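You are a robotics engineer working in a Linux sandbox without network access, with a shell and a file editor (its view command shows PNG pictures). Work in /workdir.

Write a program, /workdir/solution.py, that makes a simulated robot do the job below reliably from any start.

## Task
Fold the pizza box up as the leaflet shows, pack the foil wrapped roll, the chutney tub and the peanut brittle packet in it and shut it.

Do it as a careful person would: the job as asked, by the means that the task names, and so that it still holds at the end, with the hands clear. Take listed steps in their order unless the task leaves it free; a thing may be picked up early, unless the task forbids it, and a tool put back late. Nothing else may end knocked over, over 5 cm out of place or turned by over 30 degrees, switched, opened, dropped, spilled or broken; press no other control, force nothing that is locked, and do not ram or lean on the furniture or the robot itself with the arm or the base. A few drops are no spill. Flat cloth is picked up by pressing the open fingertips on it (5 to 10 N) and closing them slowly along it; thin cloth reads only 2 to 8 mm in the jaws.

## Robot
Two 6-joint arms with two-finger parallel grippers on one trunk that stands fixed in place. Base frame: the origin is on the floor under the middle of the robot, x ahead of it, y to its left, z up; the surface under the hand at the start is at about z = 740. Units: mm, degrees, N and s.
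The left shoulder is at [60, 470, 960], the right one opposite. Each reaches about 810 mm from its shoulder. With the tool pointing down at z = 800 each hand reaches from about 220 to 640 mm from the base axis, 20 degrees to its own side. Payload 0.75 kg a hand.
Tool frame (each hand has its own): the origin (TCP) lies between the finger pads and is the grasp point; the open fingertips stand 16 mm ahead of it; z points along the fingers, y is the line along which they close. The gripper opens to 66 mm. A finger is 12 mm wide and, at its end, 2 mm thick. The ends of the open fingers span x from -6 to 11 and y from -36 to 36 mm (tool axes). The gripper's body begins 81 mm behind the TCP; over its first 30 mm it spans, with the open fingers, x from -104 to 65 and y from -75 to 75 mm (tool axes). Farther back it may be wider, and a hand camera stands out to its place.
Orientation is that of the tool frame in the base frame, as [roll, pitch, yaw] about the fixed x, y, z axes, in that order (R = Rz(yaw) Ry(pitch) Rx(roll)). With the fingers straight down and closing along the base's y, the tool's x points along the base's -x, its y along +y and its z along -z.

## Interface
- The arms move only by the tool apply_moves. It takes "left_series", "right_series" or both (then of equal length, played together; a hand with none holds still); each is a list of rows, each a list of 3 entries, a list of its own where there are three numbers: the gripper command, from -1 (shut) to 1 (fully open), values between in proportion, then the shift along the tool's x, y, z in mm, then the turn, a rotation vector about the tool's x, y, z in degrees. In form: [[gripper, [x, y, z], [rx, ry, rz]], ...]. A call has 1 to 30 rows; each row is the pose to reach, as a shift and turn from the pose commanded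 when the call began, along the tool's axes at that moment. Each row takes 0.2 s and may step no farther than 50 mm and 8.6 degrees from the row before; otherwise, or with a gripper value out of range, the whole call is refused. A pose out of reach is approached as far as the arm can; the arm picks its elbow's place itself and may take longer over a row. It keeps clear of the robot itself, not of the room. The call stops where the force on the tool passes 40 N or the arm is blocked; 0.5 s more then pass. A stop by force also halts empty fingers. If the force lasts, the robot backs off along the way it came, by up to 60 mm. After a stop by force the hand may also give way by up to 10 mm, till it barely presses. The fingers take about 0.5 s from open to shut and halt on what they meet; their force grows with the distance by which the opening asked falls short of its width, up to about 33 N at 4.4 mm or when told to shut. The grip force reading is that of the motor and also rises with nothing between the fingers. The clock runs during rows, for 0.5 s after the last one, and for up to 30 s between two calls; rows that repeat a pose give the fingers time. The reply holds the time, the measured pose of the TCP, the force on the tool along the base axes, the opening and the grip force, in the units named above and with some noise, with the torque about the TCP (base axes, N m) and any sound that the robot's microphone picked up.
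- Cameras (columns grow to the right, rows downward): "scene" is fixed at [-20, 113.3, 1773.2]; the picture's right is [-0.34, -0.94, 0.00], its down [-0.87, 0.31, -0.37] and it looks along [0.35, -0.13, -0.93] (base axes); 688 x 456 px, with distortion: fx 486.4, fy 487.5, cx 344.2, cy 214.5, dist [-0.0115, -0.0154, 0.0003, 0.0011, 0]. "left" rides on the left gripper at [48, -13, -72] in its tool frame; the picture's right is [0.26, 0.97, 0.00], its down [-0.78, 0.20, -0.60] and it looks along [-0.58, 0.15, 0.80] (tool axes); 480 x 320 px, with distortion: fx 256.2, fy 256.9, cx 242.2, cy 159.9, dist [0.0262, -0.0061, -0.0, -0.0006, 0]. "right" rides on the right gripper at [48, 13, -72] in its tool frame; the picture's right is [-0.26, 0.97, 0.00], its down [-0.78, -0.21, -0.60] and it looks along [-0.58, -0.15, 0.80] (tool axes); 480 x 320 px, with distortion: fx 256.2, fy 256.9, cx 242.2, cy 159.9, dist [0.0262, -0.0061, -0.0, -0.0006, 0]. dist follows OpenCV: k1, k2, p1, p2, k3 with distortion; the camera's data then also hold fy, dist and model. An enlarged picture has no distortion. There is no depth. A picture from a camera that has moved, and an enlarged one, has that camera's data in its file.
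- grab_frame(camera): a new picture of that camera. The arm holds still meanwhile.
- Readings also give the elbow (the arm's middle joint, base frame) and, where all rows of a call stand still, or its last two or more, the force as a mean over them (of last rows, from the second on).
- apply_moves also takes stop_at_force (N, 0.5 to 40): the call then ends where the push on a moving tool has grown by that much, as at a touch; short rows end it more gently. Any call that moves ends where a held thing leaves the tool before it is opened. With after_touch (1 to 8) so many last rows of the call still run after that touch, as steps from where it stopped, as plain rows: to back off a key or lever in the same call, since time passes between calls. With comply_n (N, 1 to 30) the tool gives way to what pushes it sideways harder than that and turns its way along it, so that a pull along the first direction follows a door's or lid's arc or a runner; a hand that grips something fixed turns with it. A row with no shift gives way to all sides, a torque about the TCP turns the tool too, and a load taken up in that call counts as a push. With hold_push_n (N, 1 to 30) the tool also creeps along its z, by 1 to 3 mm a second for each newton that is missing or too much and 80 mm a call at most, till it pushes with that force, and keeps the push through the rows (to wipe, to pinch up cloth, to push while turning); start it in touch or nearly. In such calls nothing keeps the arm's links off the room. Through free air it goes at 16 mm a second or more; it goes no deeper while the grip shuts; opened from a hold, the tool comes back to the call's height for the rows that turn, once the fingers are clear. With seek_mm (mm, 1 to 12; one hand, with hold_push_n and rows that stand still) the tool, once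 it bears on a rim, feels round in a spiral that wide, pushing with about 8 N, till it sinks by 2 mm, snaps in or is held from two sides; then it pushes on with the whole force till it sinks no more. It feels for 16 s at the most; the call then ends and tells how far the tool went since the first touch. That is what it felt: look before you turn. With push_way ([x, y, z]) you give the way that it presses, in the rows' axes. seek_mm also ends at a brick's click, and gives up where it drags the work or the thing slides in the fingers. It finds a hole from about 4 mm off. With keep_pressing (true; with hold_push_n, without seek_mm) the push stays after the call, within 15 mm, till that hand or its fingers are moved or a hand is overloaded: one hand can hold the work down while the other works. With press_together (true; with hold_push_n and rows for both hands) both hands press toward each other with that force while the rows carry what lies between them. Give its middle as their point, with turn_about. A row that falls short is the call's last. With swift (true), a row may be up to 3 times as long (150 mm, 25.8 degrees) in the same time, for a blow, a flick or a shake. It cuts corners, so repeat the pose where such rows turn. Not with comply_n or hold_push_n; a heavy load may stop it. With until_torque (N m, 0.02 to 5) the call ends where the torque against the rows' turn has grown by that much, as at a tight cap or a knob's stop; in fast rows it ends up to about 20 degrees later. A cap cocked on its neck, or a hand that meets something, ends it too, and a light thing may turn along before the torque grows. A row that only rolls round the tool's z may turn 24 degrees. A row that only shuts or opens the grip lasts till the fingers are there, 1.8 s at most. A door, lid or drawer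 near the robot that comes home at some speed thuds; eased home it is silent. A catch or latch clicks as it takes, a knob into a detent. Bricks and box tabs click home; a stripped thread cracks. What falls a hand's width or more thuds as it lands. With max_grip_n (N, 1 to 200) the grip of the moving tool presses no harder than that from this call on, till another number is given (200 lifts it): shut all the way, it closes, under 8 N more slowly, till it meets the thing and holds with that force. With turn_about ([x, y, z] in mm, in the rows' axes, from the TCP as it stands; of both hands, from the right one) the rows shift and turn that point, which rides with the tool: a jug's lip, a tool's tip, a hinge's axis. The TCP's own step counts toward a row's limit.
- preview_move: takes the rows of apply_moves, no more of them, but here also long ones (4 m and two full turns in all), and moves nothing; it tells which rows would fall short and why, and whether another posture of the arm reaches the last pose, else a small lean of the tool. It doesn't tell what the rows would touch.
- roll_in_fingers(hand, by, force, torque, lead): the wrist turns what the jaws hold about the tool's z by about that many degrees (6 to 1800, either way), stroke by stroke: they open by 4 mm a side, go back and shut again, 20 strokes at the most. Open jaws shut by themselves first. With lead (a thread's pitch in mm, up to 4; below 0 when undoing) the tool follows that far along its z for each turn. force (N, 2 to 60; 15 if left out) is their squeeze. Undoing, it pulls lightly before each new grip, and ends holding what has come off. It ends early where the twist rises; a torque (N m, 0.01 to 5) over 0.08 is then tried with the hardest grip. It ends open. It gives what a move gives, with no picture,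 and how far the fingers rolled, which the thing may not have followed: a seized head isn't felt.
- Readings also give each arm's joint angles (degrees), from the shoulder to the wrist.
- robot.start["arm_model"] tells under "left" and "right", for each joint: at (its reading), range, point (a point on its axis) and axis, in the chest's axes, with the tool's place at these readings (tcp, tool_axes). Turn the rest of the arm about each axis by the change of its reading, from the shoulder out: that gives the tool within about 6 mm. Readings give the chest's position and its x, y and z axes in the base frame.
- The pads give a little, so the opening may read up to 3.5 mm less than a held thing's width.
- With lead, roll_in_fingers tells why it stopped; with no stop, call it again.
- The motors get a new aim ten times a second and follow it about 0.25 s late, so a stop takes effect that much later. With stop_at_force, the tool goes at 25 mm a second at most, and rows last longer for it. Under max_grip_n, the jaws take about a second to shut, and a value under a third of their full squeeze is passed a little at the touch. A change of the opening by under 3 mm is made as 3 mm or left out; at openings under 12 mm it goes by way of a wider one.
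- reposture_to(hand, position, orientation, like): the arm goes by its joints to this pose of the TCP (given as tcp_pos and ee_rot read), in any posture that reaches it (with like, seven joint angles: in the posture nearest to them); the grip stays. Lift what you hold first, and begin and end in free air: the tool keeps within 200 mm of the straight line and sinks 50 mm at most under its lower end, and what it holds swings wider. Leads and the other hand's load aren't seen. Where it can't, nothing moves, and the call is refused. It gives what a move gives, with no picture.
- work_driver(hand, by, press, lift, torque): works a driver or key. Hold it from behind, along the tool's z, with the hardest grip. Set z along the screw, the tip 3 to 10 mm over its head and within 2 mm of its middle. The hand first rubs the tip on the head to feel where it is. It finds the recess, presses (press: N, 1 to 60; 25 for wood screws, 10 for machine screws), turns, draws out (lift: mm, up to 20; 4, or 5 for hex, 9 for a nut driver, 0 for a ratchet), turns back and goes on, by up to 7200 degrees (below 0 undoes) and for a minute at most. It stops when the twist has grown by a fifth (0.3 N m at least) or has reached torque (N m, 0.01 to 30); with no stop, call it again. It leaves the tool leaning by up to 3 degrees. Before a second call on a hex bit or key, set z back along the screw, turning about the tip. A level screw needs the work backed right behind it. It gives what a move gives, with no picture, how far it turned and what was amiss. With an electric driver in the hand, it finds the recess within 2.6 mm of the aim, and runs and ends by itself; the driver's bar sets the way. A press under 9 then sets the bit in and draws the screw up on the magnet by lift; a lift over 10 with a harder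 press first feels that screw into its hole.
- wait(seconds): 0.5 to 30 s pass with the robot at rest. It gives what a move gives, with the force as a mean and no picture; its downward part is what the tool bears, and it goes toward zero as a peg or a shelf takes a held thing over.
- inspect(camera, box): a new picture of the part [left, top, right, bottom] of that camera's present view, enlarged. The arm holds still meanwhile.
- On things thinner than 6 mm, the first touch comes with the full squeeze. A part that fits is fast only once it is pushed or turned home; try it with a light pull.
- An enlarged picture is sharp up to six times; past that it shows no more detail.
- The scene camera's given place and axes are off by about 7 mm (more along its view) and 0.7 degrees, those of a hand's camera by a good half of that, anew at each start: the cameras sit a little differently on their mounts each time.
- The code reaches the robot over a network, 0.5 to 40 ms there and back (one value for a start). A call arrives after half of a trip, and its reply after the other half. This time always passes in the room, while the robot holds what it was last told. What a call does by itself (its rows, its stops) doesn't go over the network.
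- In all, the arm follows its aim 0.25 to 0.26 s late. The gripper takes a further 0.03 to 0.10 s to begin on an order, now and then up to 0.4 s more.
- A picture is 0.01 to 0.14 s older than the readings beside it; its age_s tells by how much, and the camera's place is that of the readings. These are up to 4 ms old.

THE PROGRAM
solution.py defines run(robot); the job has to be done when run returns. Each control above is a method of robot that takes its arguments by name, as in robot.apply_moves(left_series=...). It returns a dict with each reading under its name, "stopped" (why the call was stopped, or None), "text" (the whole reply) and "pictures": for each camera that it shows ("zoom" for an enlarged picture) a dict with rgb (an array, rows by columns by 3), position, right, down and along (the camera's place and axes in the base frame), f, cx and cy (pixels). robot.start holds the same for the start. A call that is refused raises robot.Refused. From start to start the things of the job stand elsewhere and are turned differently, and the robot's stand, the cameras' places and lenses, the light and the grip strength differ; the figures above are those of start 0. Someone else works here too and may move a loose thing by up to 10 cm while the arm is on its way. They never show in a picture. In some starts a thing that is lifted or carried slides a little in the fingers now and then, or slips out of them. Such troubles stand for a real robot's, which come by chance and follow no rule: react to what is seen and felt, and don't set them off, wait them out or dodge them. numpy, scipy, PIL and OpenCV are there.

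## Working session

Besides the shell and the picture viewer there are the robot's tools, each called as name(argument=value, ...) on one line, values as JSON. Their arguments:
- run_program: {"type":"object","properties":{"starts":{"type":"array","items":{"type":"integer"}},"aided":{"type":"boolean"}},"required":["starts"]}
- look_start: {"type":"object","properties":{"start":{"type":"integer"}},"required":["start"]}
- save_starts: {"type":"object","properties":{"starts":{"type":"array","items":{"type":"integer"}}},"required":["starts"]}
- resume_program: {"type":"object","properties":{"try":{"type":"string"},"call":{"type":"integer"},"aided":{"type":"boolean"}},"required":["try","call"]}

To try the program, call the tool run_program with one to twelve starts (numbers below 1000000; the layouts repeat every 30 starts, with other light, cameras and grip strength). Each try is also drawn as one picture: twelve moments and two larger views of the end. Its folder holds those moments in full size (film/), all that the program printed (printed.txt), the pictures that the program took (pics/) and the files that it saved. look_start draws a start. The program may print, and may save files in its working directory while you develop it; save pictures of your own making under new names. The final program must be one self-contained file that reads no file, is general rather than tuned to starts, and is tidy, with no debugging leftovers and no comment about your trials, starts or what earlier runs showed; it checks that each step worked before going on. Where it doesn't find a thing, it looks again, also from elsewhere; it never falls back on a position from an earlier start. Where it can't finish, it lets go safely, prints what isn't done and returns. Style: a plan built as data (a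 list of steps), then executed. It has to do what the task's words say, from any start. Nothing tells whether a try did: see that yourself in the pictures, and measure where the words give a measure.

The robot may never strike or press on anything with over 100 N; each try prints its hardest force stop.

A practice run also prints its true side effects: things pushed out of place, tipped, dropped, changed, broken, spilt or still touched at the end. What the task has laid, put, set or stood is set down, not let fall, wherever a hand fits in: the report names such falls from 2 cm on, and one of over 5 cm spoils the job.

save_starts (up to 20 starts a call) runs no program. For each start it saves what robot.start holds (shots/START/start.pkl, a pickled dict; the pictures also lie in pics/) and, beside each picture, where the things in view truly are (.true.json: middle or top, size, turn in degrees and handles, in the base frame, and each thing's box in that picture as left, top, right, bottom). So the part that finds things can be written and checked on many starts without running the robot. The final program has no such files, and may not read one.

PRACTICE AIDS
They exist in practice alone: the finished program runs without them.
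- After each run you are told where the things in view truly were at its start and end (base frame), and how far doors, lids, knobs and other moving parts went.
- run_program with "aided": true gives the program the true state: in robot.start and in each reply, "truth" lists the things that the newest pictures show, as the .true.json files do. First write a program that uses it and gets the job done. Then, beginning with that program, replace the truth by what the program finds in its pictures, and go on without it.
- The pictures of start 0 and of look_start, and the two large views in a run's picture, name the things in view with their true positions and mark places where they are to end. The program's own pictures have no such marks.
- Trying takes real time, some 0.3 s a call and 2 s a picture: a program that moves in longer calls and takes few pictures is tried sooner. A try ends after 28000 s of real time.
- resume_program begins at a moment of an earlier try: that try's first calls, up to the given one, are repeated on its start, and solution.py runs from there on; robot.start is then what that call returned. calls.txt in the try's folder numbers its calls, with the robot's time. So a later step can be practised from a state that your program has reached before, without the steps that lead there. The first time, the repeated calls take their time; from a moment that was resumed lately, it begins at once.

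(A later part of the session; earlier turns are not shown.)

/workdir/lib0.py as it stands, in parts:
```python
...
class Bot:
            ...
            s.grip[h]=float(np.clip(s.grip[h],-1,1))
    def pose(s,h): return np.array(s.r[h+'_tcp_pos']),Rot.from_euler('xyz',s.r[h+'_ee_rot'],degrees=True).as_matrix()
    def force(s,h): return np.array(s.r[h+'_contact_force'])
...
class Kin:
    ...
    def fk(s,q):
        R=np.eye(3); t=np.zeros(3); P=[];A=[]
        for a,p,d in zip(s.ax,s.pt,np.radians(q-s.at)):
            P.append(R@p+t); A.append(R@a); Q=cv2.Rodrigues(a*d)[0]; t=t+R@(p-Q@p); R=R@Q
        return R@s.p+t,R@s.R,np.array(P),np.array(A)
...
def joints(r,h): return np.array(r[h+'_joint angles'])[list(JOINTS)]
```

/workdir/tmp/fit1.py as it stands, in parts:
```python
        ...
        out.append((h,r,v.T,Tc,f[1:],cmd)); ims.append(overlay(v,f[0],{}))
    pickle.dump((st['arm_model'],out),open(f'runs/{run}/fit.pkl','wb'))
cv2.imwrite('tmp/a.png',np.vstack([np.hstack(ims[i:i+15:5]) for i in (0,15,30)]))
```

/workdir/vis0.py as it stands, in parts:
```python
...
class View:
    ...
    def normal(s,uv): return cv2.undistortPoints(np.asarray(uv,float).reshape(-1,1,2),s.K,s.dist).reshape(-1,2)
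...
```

View /workdir/tmp/a.png

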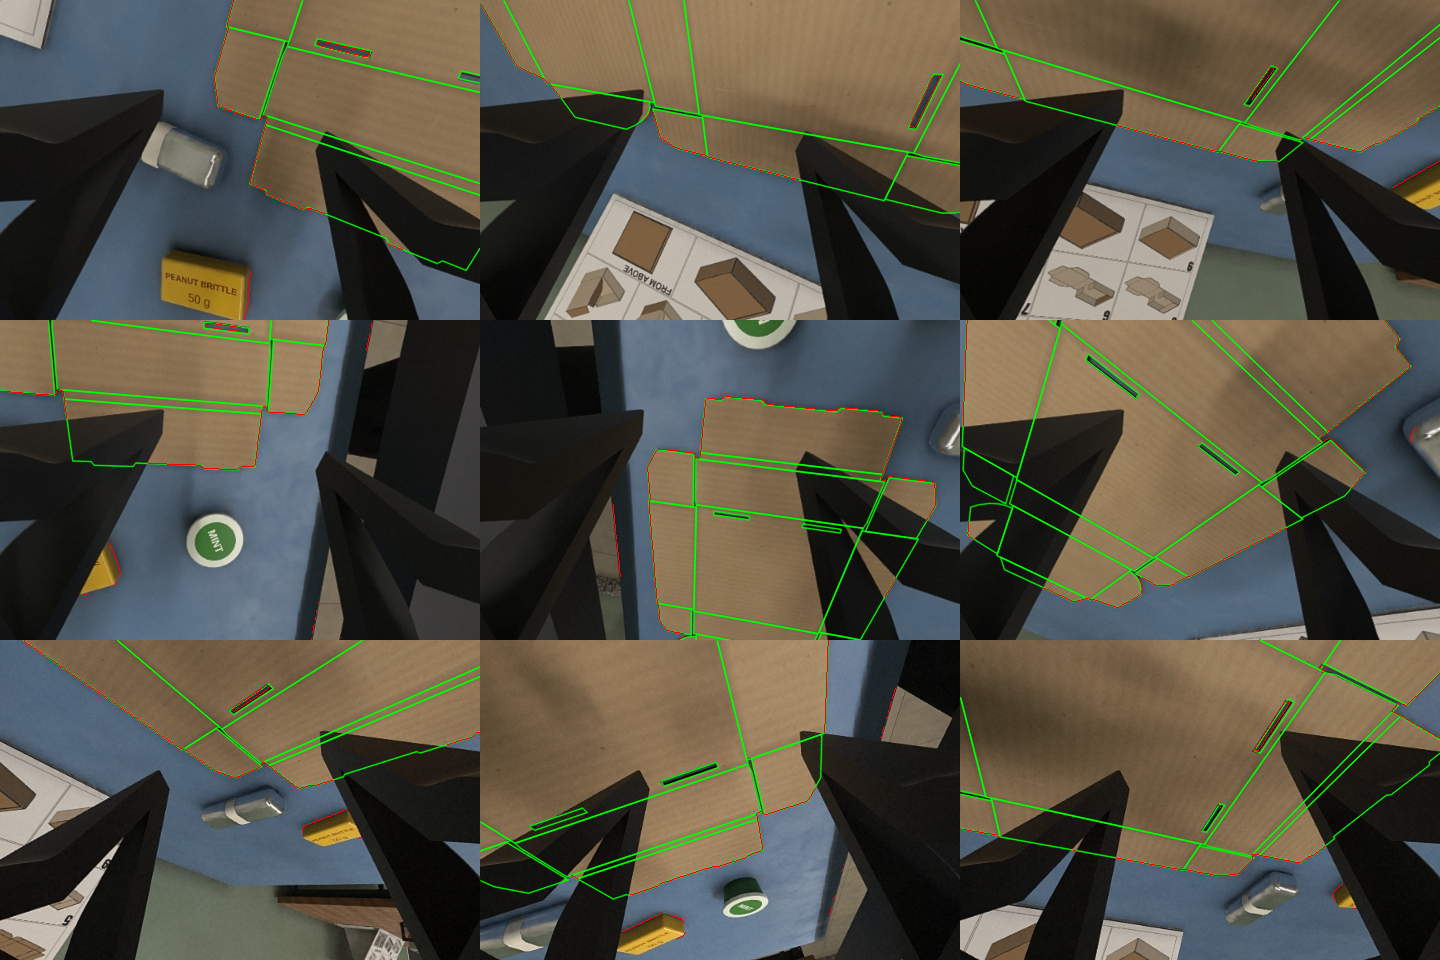

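```bash
cd /workdir; cat > tmp/err1.py <<'EOF'
import sys,time; sys.path.insert(0,'/workdir')
from lib0 import *; from vis0 import *
np.set_printoptions(precision=2)
for run in sys.argv[1:]:
  am,out=pickle.load(open(f'runs/{run}/fit.pkl','rb'))
  for hand in ('left','right'):
    K=Kin(am[hand]); D=[]; qprev=None
    for h,r,Tn,Tc,f,cmd in out:
        if h!=hand: continue
        q=joints(r,h); p,R,P,A=K.fk(q); dq=np.sign(q-qprev) if qprev is not None else 0*q; qprev=q
        Rt=Rot.from_euler('xyz',r[h+'_ee_rot'],degrees=True).as_matrix(); tip=np.array(r[h+'_tcp_pos'])+Rt@[0,0,16]
        E=Tc@np.linalg.inv(Tn); y=np.r_[E[:3,:3]@tip+E[:3,3]-tip,Rot.from_matrix(E[:3,:3]).as_rotvec()]
        tw=np.r_[np.cross(A,tip-P).T,A.T]
        mount=np.zeros((6,6)); mount[:3,:3]=Rt; mount[:3,3:]=np.cross(Rt.T,tip-Tn[:3,3]).T; mount[3:,3:]=Rt
        coms=[(P[1]+P[2])/2,(P[2]+P[3])/2,(P[3]+P[4])/2,P[4]+R[:,2]*40,P[4]+R[:,2]*110+R[:,0]*-10]; ms=[.8,.5,.4,.12,.55]
        tau=np.array([sum(m*9.81*np.cross((c-P[j])/1000,[0,0,-1])@A[j] for k,(c,m) in enumerate(zip(coms,ms)) if k+1>=j) for j in range(6)])
        if np.sqrt(np.diag(f[0])[3:]).max()<8 and f[3]<1.0: D.append((y,tw,mount,tau,dq,q))
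    Wt=np.array([1,1,1,150,150,150])
    for name in ('off','off+tau','off+tau+sgn','off+tau+dir','off+tau+base','off+sin'):
        X=[];Y=[]
        for y,tw,mount,tau,dq,q in D:
            c=[tw,mount]; pr=[.05]*6+[4]*3+[.01]*3
            if 'tau' in name: c.append(tw*tau); pr+=[.05]*6
            if 'sgn' in name: c.append(tw*np.tanh(tau/.03)); pr+=[.02]*6
            if 'dir' in name: c.append(tw*dq); pr+=[.02]*6
            if 'sin' in name: c+= [tw*np.sin(np.radians(q)),tw*np.cos(np.radians(q))]; pr+=[.02]*12
            if 'base' in name: c.append(np.eye(6)); pr+=[3]*3+[.005]*3
            X.append(np.hstack(c)*Wt[:,None]); Y.append(y*Wt)
        X=np.vstack(X);Y=np.concatenate(Y); w=np.ones(len(Y))
        for _ in range(5):
            s=np.linalg.solve(X.T@(X*w[:,None])+np.diag(.5/np.array(pr)**2),X.T@(Y*w)); e=(Y-X@s); w=np.repeat(1/(1+(e.reshape(-1,6)**2).sum(1)/9),6)
        e=e.reshape(-1,6)
        print(run[-2:],hand[0],len(D),name.ljust(13),'med',np.median(np.abs(e),0)*1.48,'off',np.degrees(s[:6]).round(1),np.degrees(s[12:]).round(1) if 'base' not in name else '', s[6:9] if name=='off' else '')
    print('raw',np.mean([d[0] for d in D],0)*Wt,np.std([d[0] for d in D],0)*Wt)
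EOF
python3 tmp/err1.py 006_start12 006_start28
```

```text
12 l 30 off           med [0.64 0.4  0.66 0.28 0.47 0.19] off [-0.2  0.2 -0.1 -0.2  0.2  0.2] [] [ 0.48 -1.45  4.98]
12 l 30 off+tau       med [0.57 0.38 0.43 0.3  0.6  0.22] off [-0.2  0.7 -0.5 -0.2  0.2  0.2] [ 0.  -0.1  0.1 -0.4  0.1 -0.3] 
12 l 30 off+tau+sgn   med [0.53 0.37 0.42 0.31 0.65 0.19] off [-0.2  0.6 -0.5 -0.2  0.2  0.2] [ 0.  -0.1  0.1 -0.2  0.3 -0.2  0.   0.1 -0.1 -0.  -0.  -0. ] 
12 l 30 off+tau+dir   med [0.52 0.39 0.38 0.32 0.57 0.2 ] off [-0.2  0.8 -0.7 -0.2  0.2  0.2] [ 0.  -0.1  0.2 -0.4  0.   0.2 -0.   0.   0.  -0.  -0.  -0. ] 
12 l 30 off+tau+base  med [0.4  0.41 0.44 0.24 0.51 0.13] off [-0.2 -0.1 -0.  -0.1  0.3  0.1]  
12 l 30 off+sin       med [0.45 0.39 0.46 0.28 0.5  0.21] off [-0.3  0.5 -0.3 -0.   0.3  0.2] [-0.1 -0.2  0.1  0.2 -0.1 -0.1  0.3  0.1 -0.  -0.2 -0.1 -0. ] 
raw [ 1.25  0.33 -6.14  0.88  0.03  0.96] [1.99 1.55 0.88 0.57 0.75 0.32]
12 r 26 off           med [1.02 1.24 0.8  0.9  0.73 0.64] off [ 1.6 -0.5  0.9 -3.  -2.7 -1.7] [] [-6.47  0.27  7.56]
12 r 26 off+tau       med [0.88 1.16 0.95 0.77 0.74 0.33] off [ 1.6 -1.1  0.8 -2.9 -2.5 -1.7] [ 0.   0.1  0.   1.2  0.3 -1.6] 
12 r 26 off+tau+sgn   med [0.88 1.18 0.92 0.73 0.77 0.45] off [ 1.6 -0.9  0.7 -2.9 -2.6 -1.6] [ 0.   0.1  0.   0.7 -0.2 -0.1  0.  -0.1  0.1  0.1  0.1 -0.2] 
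12 r 26 off+tau+dir   med [0.71 1.19 0.86 0.77 0.76 0.39] off [ 1.6 -0.9  0.7 -2.9 -2.5 -1.6] [ 0.   0.   0.1  1.1  0.1 -1.6  0.   0.   0.  -0.  -0.1 -0. ] 
12 r 26 off+tau+base  med [0.71 0.72 0.69 0.44 0.75 0.45] off [ 1.3 -0.2 -0.2 -3.4 -2.1 -1.7]  
12 r 26 off+sin       med [0.94 0.72 0.77 0.81 0.63 0.46] off [ 1.2 -0.8  1.3 -2.7 -2.7 -1.6] [ 0.7  0.  -0.4 -0.4  0.1  0.1 -0.3  0.1  0.3 -0.2  0.4 -0.1] 
raw [ 1.39  5.99 -8.09  0.19 -9.2  11.06] [3.75 5.9  4.96 1.63 2.02 1.86]
28 l 30 off           med [0.41 0.93 1.17 0.93 0.44 0.54] off [ 0.4  0.9 -0.7 -2.3  0.9  2.7] [] [ 1.88 -0.82 -3.14]
28 l 30 off+tau       med [0.39 0.98 1.06 0.81 0.63 0.53] off [ 0.4  1.2 -1.6 -2.3  0.8  2.7] [ 0.  -0.1  0.3 -0.3  0.6  0.1] 
28 l 30 off+tau+sgn   med [0.33 1.11 0.97 0.92 0.58 0.49] off [ 0.4  1.1 -1.4 -2.3  0.8  2.7] [ 0.  -0.1  0.3  0.8  0.9 -0.1  0.   0.2 -0.2 -0.2 -0.1  0.1] 
28 l 30 off+tau+dir   med [0.47 0.95 0.97 0.72 0.63 0.46] off [ 0.4  1.6 -1.8 -2.3  0.8  2.7] [ 0.  -0.1  0.3 -0.3  0.4  0.5 -0.   0.1  0.  -0.  -0.  -0.1] 
28 l 30 off+tau+base  med [0.39 0.61 0.72 0.46 0.37 0.43] off [ 0.3  0.5 -0.9 -2.   0.8  2.4]  
28 l 30 off+sin       med [0.43 0.5  0.81 0.8  0.52 0.5 ] off [ 0.6  2.   0.  -2.1  0.4  2.8] [-0.5 -0.8 -0.8  0.2  0.2 -0.3  0.4 -0.6 -0.3 -0.2  0.2 -0.1] 
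raw [-0.06  3.23 -2.29  5.11 -1.51  3.39] [1.96 2.38 2.14 1.9  1.79 1.26]
28 r 28 off           med [0.52 0.45 0.54 0.46 0.46 0.33] off [ 0.7 -0.1  0.4 -1.  -1.1  1.1] [] [ 3.49  1.58 -4.08]
28 r 28 off+tau       med [0.5  0.47 0.57 0.38 0.38 0.35] off [ 0.7 -0.1  0.1 -1.  -1.   1.1] [ 0.  -0.   0.1  0.7  0.2 -0.5] 
28 r 28 off+tau+sgn   med [0.43 0.5  0.56 0.4  0.38 0.35] off [ 0.7 -0.1  0.1 -1.  -1.   1.1] [ 0.  -0.   0.1  0.5  0.2  0.   0.  -0.   0.   0.  -0.  -0. ] 
28 r 28 off+tau+dir   med [0.66 0.52 0.56 0.44 0.35 0.29] off [ 0.7 -0.   0.1 -1.  -1.   1.1] [ 0.  -0.   0.1  0.4  0.  -0.4 -0.   0.  -0.  -0.1 -0.1  0. ] 
28 r 28 off+tau+base  med [0.57 0.46 0.46 0.32 0.44 0.39] off [ 0.5 -0.4  0.2 -1.2 -1.   1.2]  
28 r 28 off+sin       med [0.56 0.52 0.59 0.32 0.33 0.39] off [ 0.3  0.1  0.4 -1.  -0.8  1.1] [ 0.2 -0.3  0.  -0.3 -0.3  0.1  0.4 -0.1  0.2  0.  -0.  -0.1] 
raw [-1.96  2.84  2.92 -0.18 -3.15  0.12] [2.41 3.1  1.68 1.59 1.19 0.94]
```

```bash
cd /workdir
python3 -c "
import cv2,numpy as np
ims=[]
for f in ['shots/0/pics/000_left.png','shots/3/pics/000_left.png','runs/005_start28/pics/002_left.png','shots/3/pics/000_right.png']:
    im=cv2.imread(f)[60:220,90:400]; im=(255*(im/255)**0.6).astype(np.uint8); ims.append(cv2.resize(im,None,fx=2.4,fy=2.4,interpolation=cv2.INTER_CUBIC))
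cv2.imwrite('tmp/a.png',np.vstack([np.hstack(ims[:2]),np.hstack(ims[2:])]))
"
```

```text
(no output)
```

View /workdir/tmp/a.png

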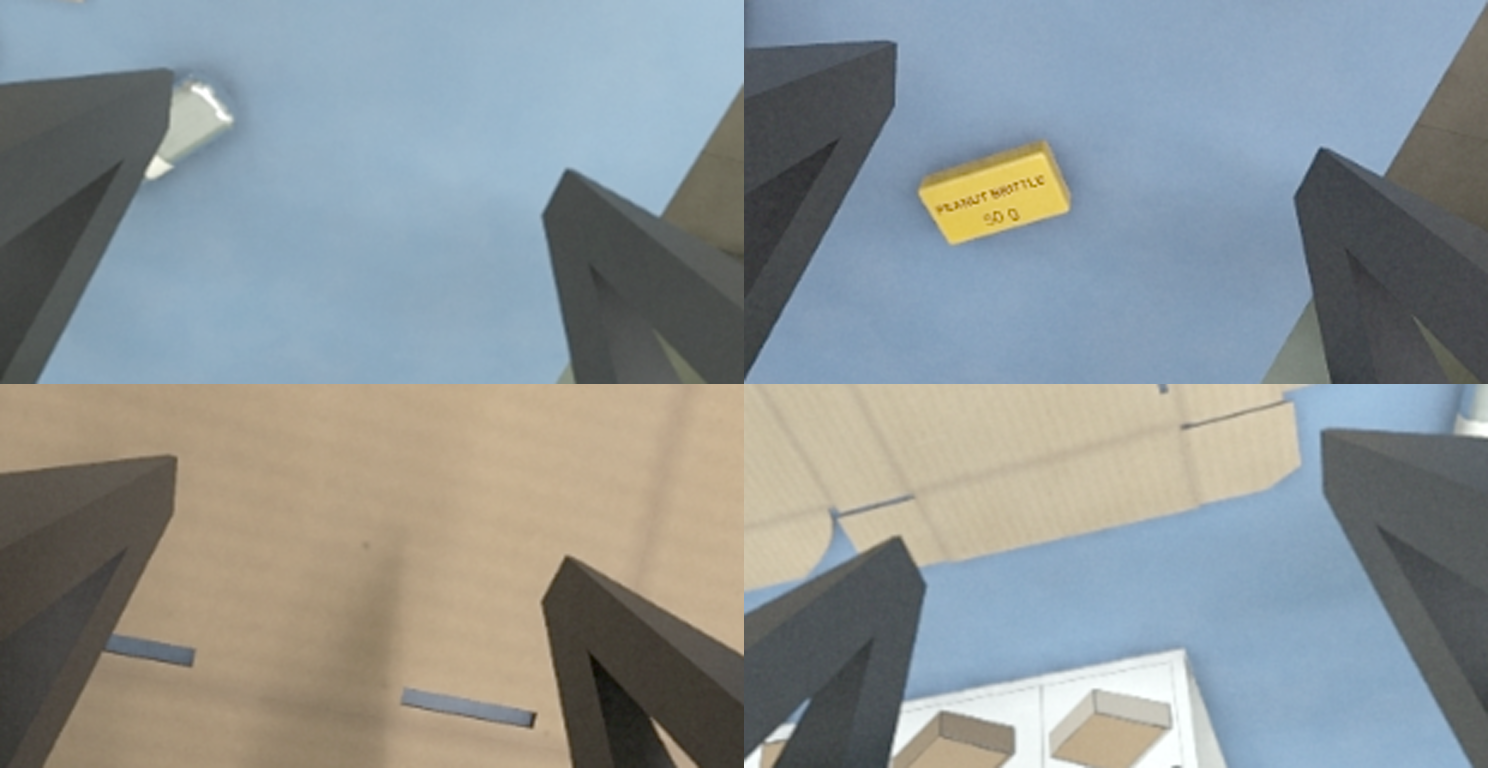

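```bash
cd /workdir; cat > tmp/fing.py <<'EOF'
import sys,time; sys.path.insert(0,'/workdir')
from lib0 import *; from vis0 import *
from scipy.optimize import least_squares
np.set_printoptions(precision=2)
def dark_edges(v):
    g=np.log(cv2.GaussianBlur(v.rgb.astype(np.float32).sum(2),(0,0),0.8)+20); lin=np.exp(g)
    e=cv2.Canny(np.clip((g-3)*60,0,255).astype(np.uint8),25,60,L2gradient=True)
    vv,u=np.nonzero(e); gy,gx=np.gradient(g); n=np.c_[gx[vv,u],gy[vv,u]]; n/=np.linalg.norm(n,axis=1)[:,None]; uv=np.c_[u,vv].astype(float)
    at=lambda p: map_coordinates(lin,p.T[::-1],order=1,mode='nearest')
    a,b=at(uv-4*n),at(uv+4*n); ok=(b>1.6*a)&(a<.5*np.percentile(lin,85))
    uv,n,a,b=uv[ok],n[ok],a[ok],b[ok]
    for _ in range(3):
        uv=uv+n*np.clip(((a+b)/2-at(uv))/np.maximum(at(uv+.5*n)-at(uv-.5*n),1),-1,1)[:,None]
    return v.normal(uv)*v.f,n
def segs(g,w):
    xa,xb,ya,sa,sy,sc,yo=g; out=[]
    for s in (1,-1):
        y=w/2+yo
        out+=[([xa,s*(y+ya),16],[xa+sa*30,s*(y+ya+sy*30),-14]),([xb,s*y,16],[xa,s*y,16]),([xb,s*y,16],[xb-sc*35,s*y,-19])]
    return np.array(out,float)
def pts(g,w):
    S=segs(g,w); P=[];T=[]
    for i,(a,b) in enumerate(S):
        for t in np.linspace(.08,.92,25): P.append(a+t*(b-a)); T.append(b-a)
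    return np.array(P),np.array(T)
def proj(g,w,C,m,f):
    P,T=pts(g,w); R=C[:3,:3]@rod(m[3:]); p=C[:3,3]+m[:3]; Q=(P-p)@R; t=T@R; xy=Q[:,:2]/Q[:,2:]; d=t[:,:2]-xy*t[:,2:]; d/=np.linalg.norm(d,axis=1)[:,None]
    n=np.c_[d[:,1],-d[:,0]]; c=(np.c_[np.full(len(P),2),np.sign(P[:,1])*(w/2+3),np.full(len(P),0)]-p)@R; c=c[:,:2]/c[:,2:]
    n*=np.sign(((xy-c)*n).sum(1))[:,None]
    return xy*f,n
data=[]
def add(pic,r,h,prior):
    v=View(pic); T=np.eye(4); T[:3,:3]=Rot.from_euler('xyz',r[h+'_ee_rot'],degrees=True).as_matrix(); T[:3,3]=r[h+'_tcp_pos']
    data.append(dict(v=v,C=np.linalg.inv(T)@v.T,e=dark_edges(v),w=r[h+'_grip_width'],m=np.zeros(6),name=(prior,h)))
for s in range(30):
    st=pickle.load(open(f'shots/{s}/start.pkl','rb'))
    for h in ('left','right'): add(st['pictures'][h],st,h,s)
g=np.array([7.5,-2.5,2,.3,.35,.42,0]); sd=np.array([3]*3+[.007]*3)
def match(d,r):
    xy,n=proj(g,d['w'],d['C'],d['m'],d['v'].f); lam=2*r+3
    dd,j=cKDTree(np.c_[d['e'][0],lam*d['e'][1]]).query(np.c_[xy,lam*n]); d['ok']=dd<2*r+2; d['obs']=d['e'][0][j]; d['n']=n
def res(d,g,m): return (((proj(g,d['w'],d['C'],m,d['v'].f)[0]-d['obs'])*d['n']).sum(1))*d['ok']
for r in (25,15,10,6,4,3,2,2,2):
    for d in data:
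        match(d,r); d['m']=least_squares(lambda m:np.r_[res(d,g,m)/r,m/sd],d['m'],loss='soft_l1',x_scale=sd,max_nfev=5).x
    if r<12:
        H=np.zeros((7,7));b=np.zeros(7)
        for d in data:
            e=res(d,g,d['m']); w=1/(1+e**2)/4; x=np.r_[g,d['m']]; J=np.array([(res(d,(x+dx)[:7],(x+dx)[7:])-e)/1e-4 for dx in np.eye(13)*1e-4]).T
            A=J.T@(J*w[:,None]); A[7:,7:]+=np.diag(1/sd**2); c=J.T@(w*e); c[7:]+=d['m']/sd**2; S=A[:7,7:]@np.linalg.inv(A[7:,7:]); H+=A[:7,:7]-S@A[7:,:7]; b+=c[:7]-S@c[7:]
        g=g-np.linalg.solve(H+np.eye(7)*1e-2,b)
    print(r,g,np.median([np.sqrt(np.mean(res(d,g,d['m'])**2)) for d in data]),min(d['ok'].mean() for d in data))
M=np.array([d['m'] for d in data]); print(M.mean(0),M.std(0),np.degrees(M[:,3:].std(0)))
for d in data:
    if d['name'][0] in (12,28): print(d['name'],d['m'][:3],np.degrees(d['m'][3:]),d['C'][:3,3])
print(data[0]['C'])
EOF
python3 tmp/fing.py
```

```text
25 [ 7.5  -2.5   2.    0.3   0.35  0.42  0.  ] 3.8437232816074305 0.9733333333333334
15 [ 7.5  -2.5   2.    0.3   0.35  0.42  0.  ] 4.00014966755761 0.9066666666666666
10 [ 7.66 -1.93  0.2   0.23  0.38  0.13  0.23] 3.125226035499309 0.88
6 [ 8.64 -2.48 -1.54  0.23  0.34  0.14  0.04] 1.0051600565336636 0.8733333333333333
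4 [ 8.76 -2.34 -1.98  0.23  0.34  0.16  0.05] 0.4430297601867971 0.8933333333333333
3 [ 8.9  -2.25 -2.46  0.23  0.34  0.17  0.06] 0.3698478577470708 0.8866666666666667
2 [ 8.99 -2.16 -2.74  0.23  0.34  0.17  0.04] 0.299548156875814 0.86
2 [ 8.97 -2.19 -2.85  0.23  0.35  0.17  0.07] 0.30827493588683597 0.8666666666666667
2 [ 8.98 -2.18 -2.89  0.23  0.35  0.17  0.07] 0.3017377146292103 0.8666666666666667
[0.06 0.28 0.08 0.   0.   0.  ] [2.62 2.8  3.83 0.   0.01 0.01] [0.17 0.49 0.67]
(12, 'left') [-0.08  0.22  4.  ] [ 0.15 -0.88 -0.65] [ 48.59 -12.78 -72.74]
(12, 'right') [-7.71 -2.98  7.12] [-0.05  0.81  0.38] [ 48.99  13.26 -73.16]
(28, 'left') [ 2.4  -0.56 -4.05] [ 0.32 -0.09 -1.31] [ 48.18 -12.78 -72.9 ]
(28, 'right') [ 3.2   0.76 -4.89] [0.13 0.47 0.27] [ 48.02  12.37 -73.06]
[[  0.26  -0.78  -0.58  48.22]
 [  0.97   0.21   0.15 -13.2 ]
 [ -0.    -0.6    0.8  -72.94]
 [  0.     0.     0.     1.  ]]
```

```bash
cd /workdir; python3 - <<'EOF'
s=open('tmp/fing.py').read()
s=s.replace("xa,xb,ya,sa,sy,sc,yo=g","xa,xb,ya,sa,sy,sc,yo,yc,syc=g").replace("([xb,s*y,16],[xb-sc*35,s*y,-19])","([xb,s*(y+yc),16],[xb-sc*35,s*(y+yc+35*syc),-19])")
s=s.replace("([xb,s*y,16],[xa,s*y,16])","([-1.5,s*y,16],[6.5,s*y,16])")
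s=s.replace("[7.5,-2.5,2,.3,.35,.42,0]","[8,-2.5,0,.23,.35,.17,0,0,0]").replace("(7,7)","(9,9)").replace("zeros(7)","zeros(9)").replace(":7",":9").replace("7:","9:").replace("eye(13)","eye(15)").replace("eye(7)","eye(9)").replace("(25,15,10,6,4,3,2,2,2)","(25,15,10,6,4,3,2,2,2,2,2)")
open('tmp/fing2.py','w').write(s)
EOF
python3 tmp/fing2.py | tail -11 | head -7
```

```text
2 [ 7.2  -2.32  2.88  0.21  0.4   0.35  0.09 -0.05  0.1 ] 0.14123796391978127 0.84
2 [ 7.2  -2.31  2.86  0.21  0.4   0.35  0.09 -0.05  0.1 ] 0.1412528027469072 0.84
[-0.    0.32  0.25  0.    0.    0.  ] [2.87 2.59 3.83 0.   0.   0.  ] [0.13 0.15 0.26]
(12, 'left') [-0.09 -1.37  4.38] [-0.04 -0.17  0.04] [ 48.59 -12.78 -72.74]
(12, 'right') [-8.52 -1.47  7.13] [-0.07  0.07 -0.14] [ 48.99  13.26 -73.16]
(28, 'left') [ 2.48 -1.48 -3.91] [ 0.16  0.17 -0.51] [ 48.18 -12.78 -72.9 ]
(28, 'right') [ 3.34  1.99 -4.68] [-0.05  0.04 -0.36] [ 48.02  12.37 -73.06]
```

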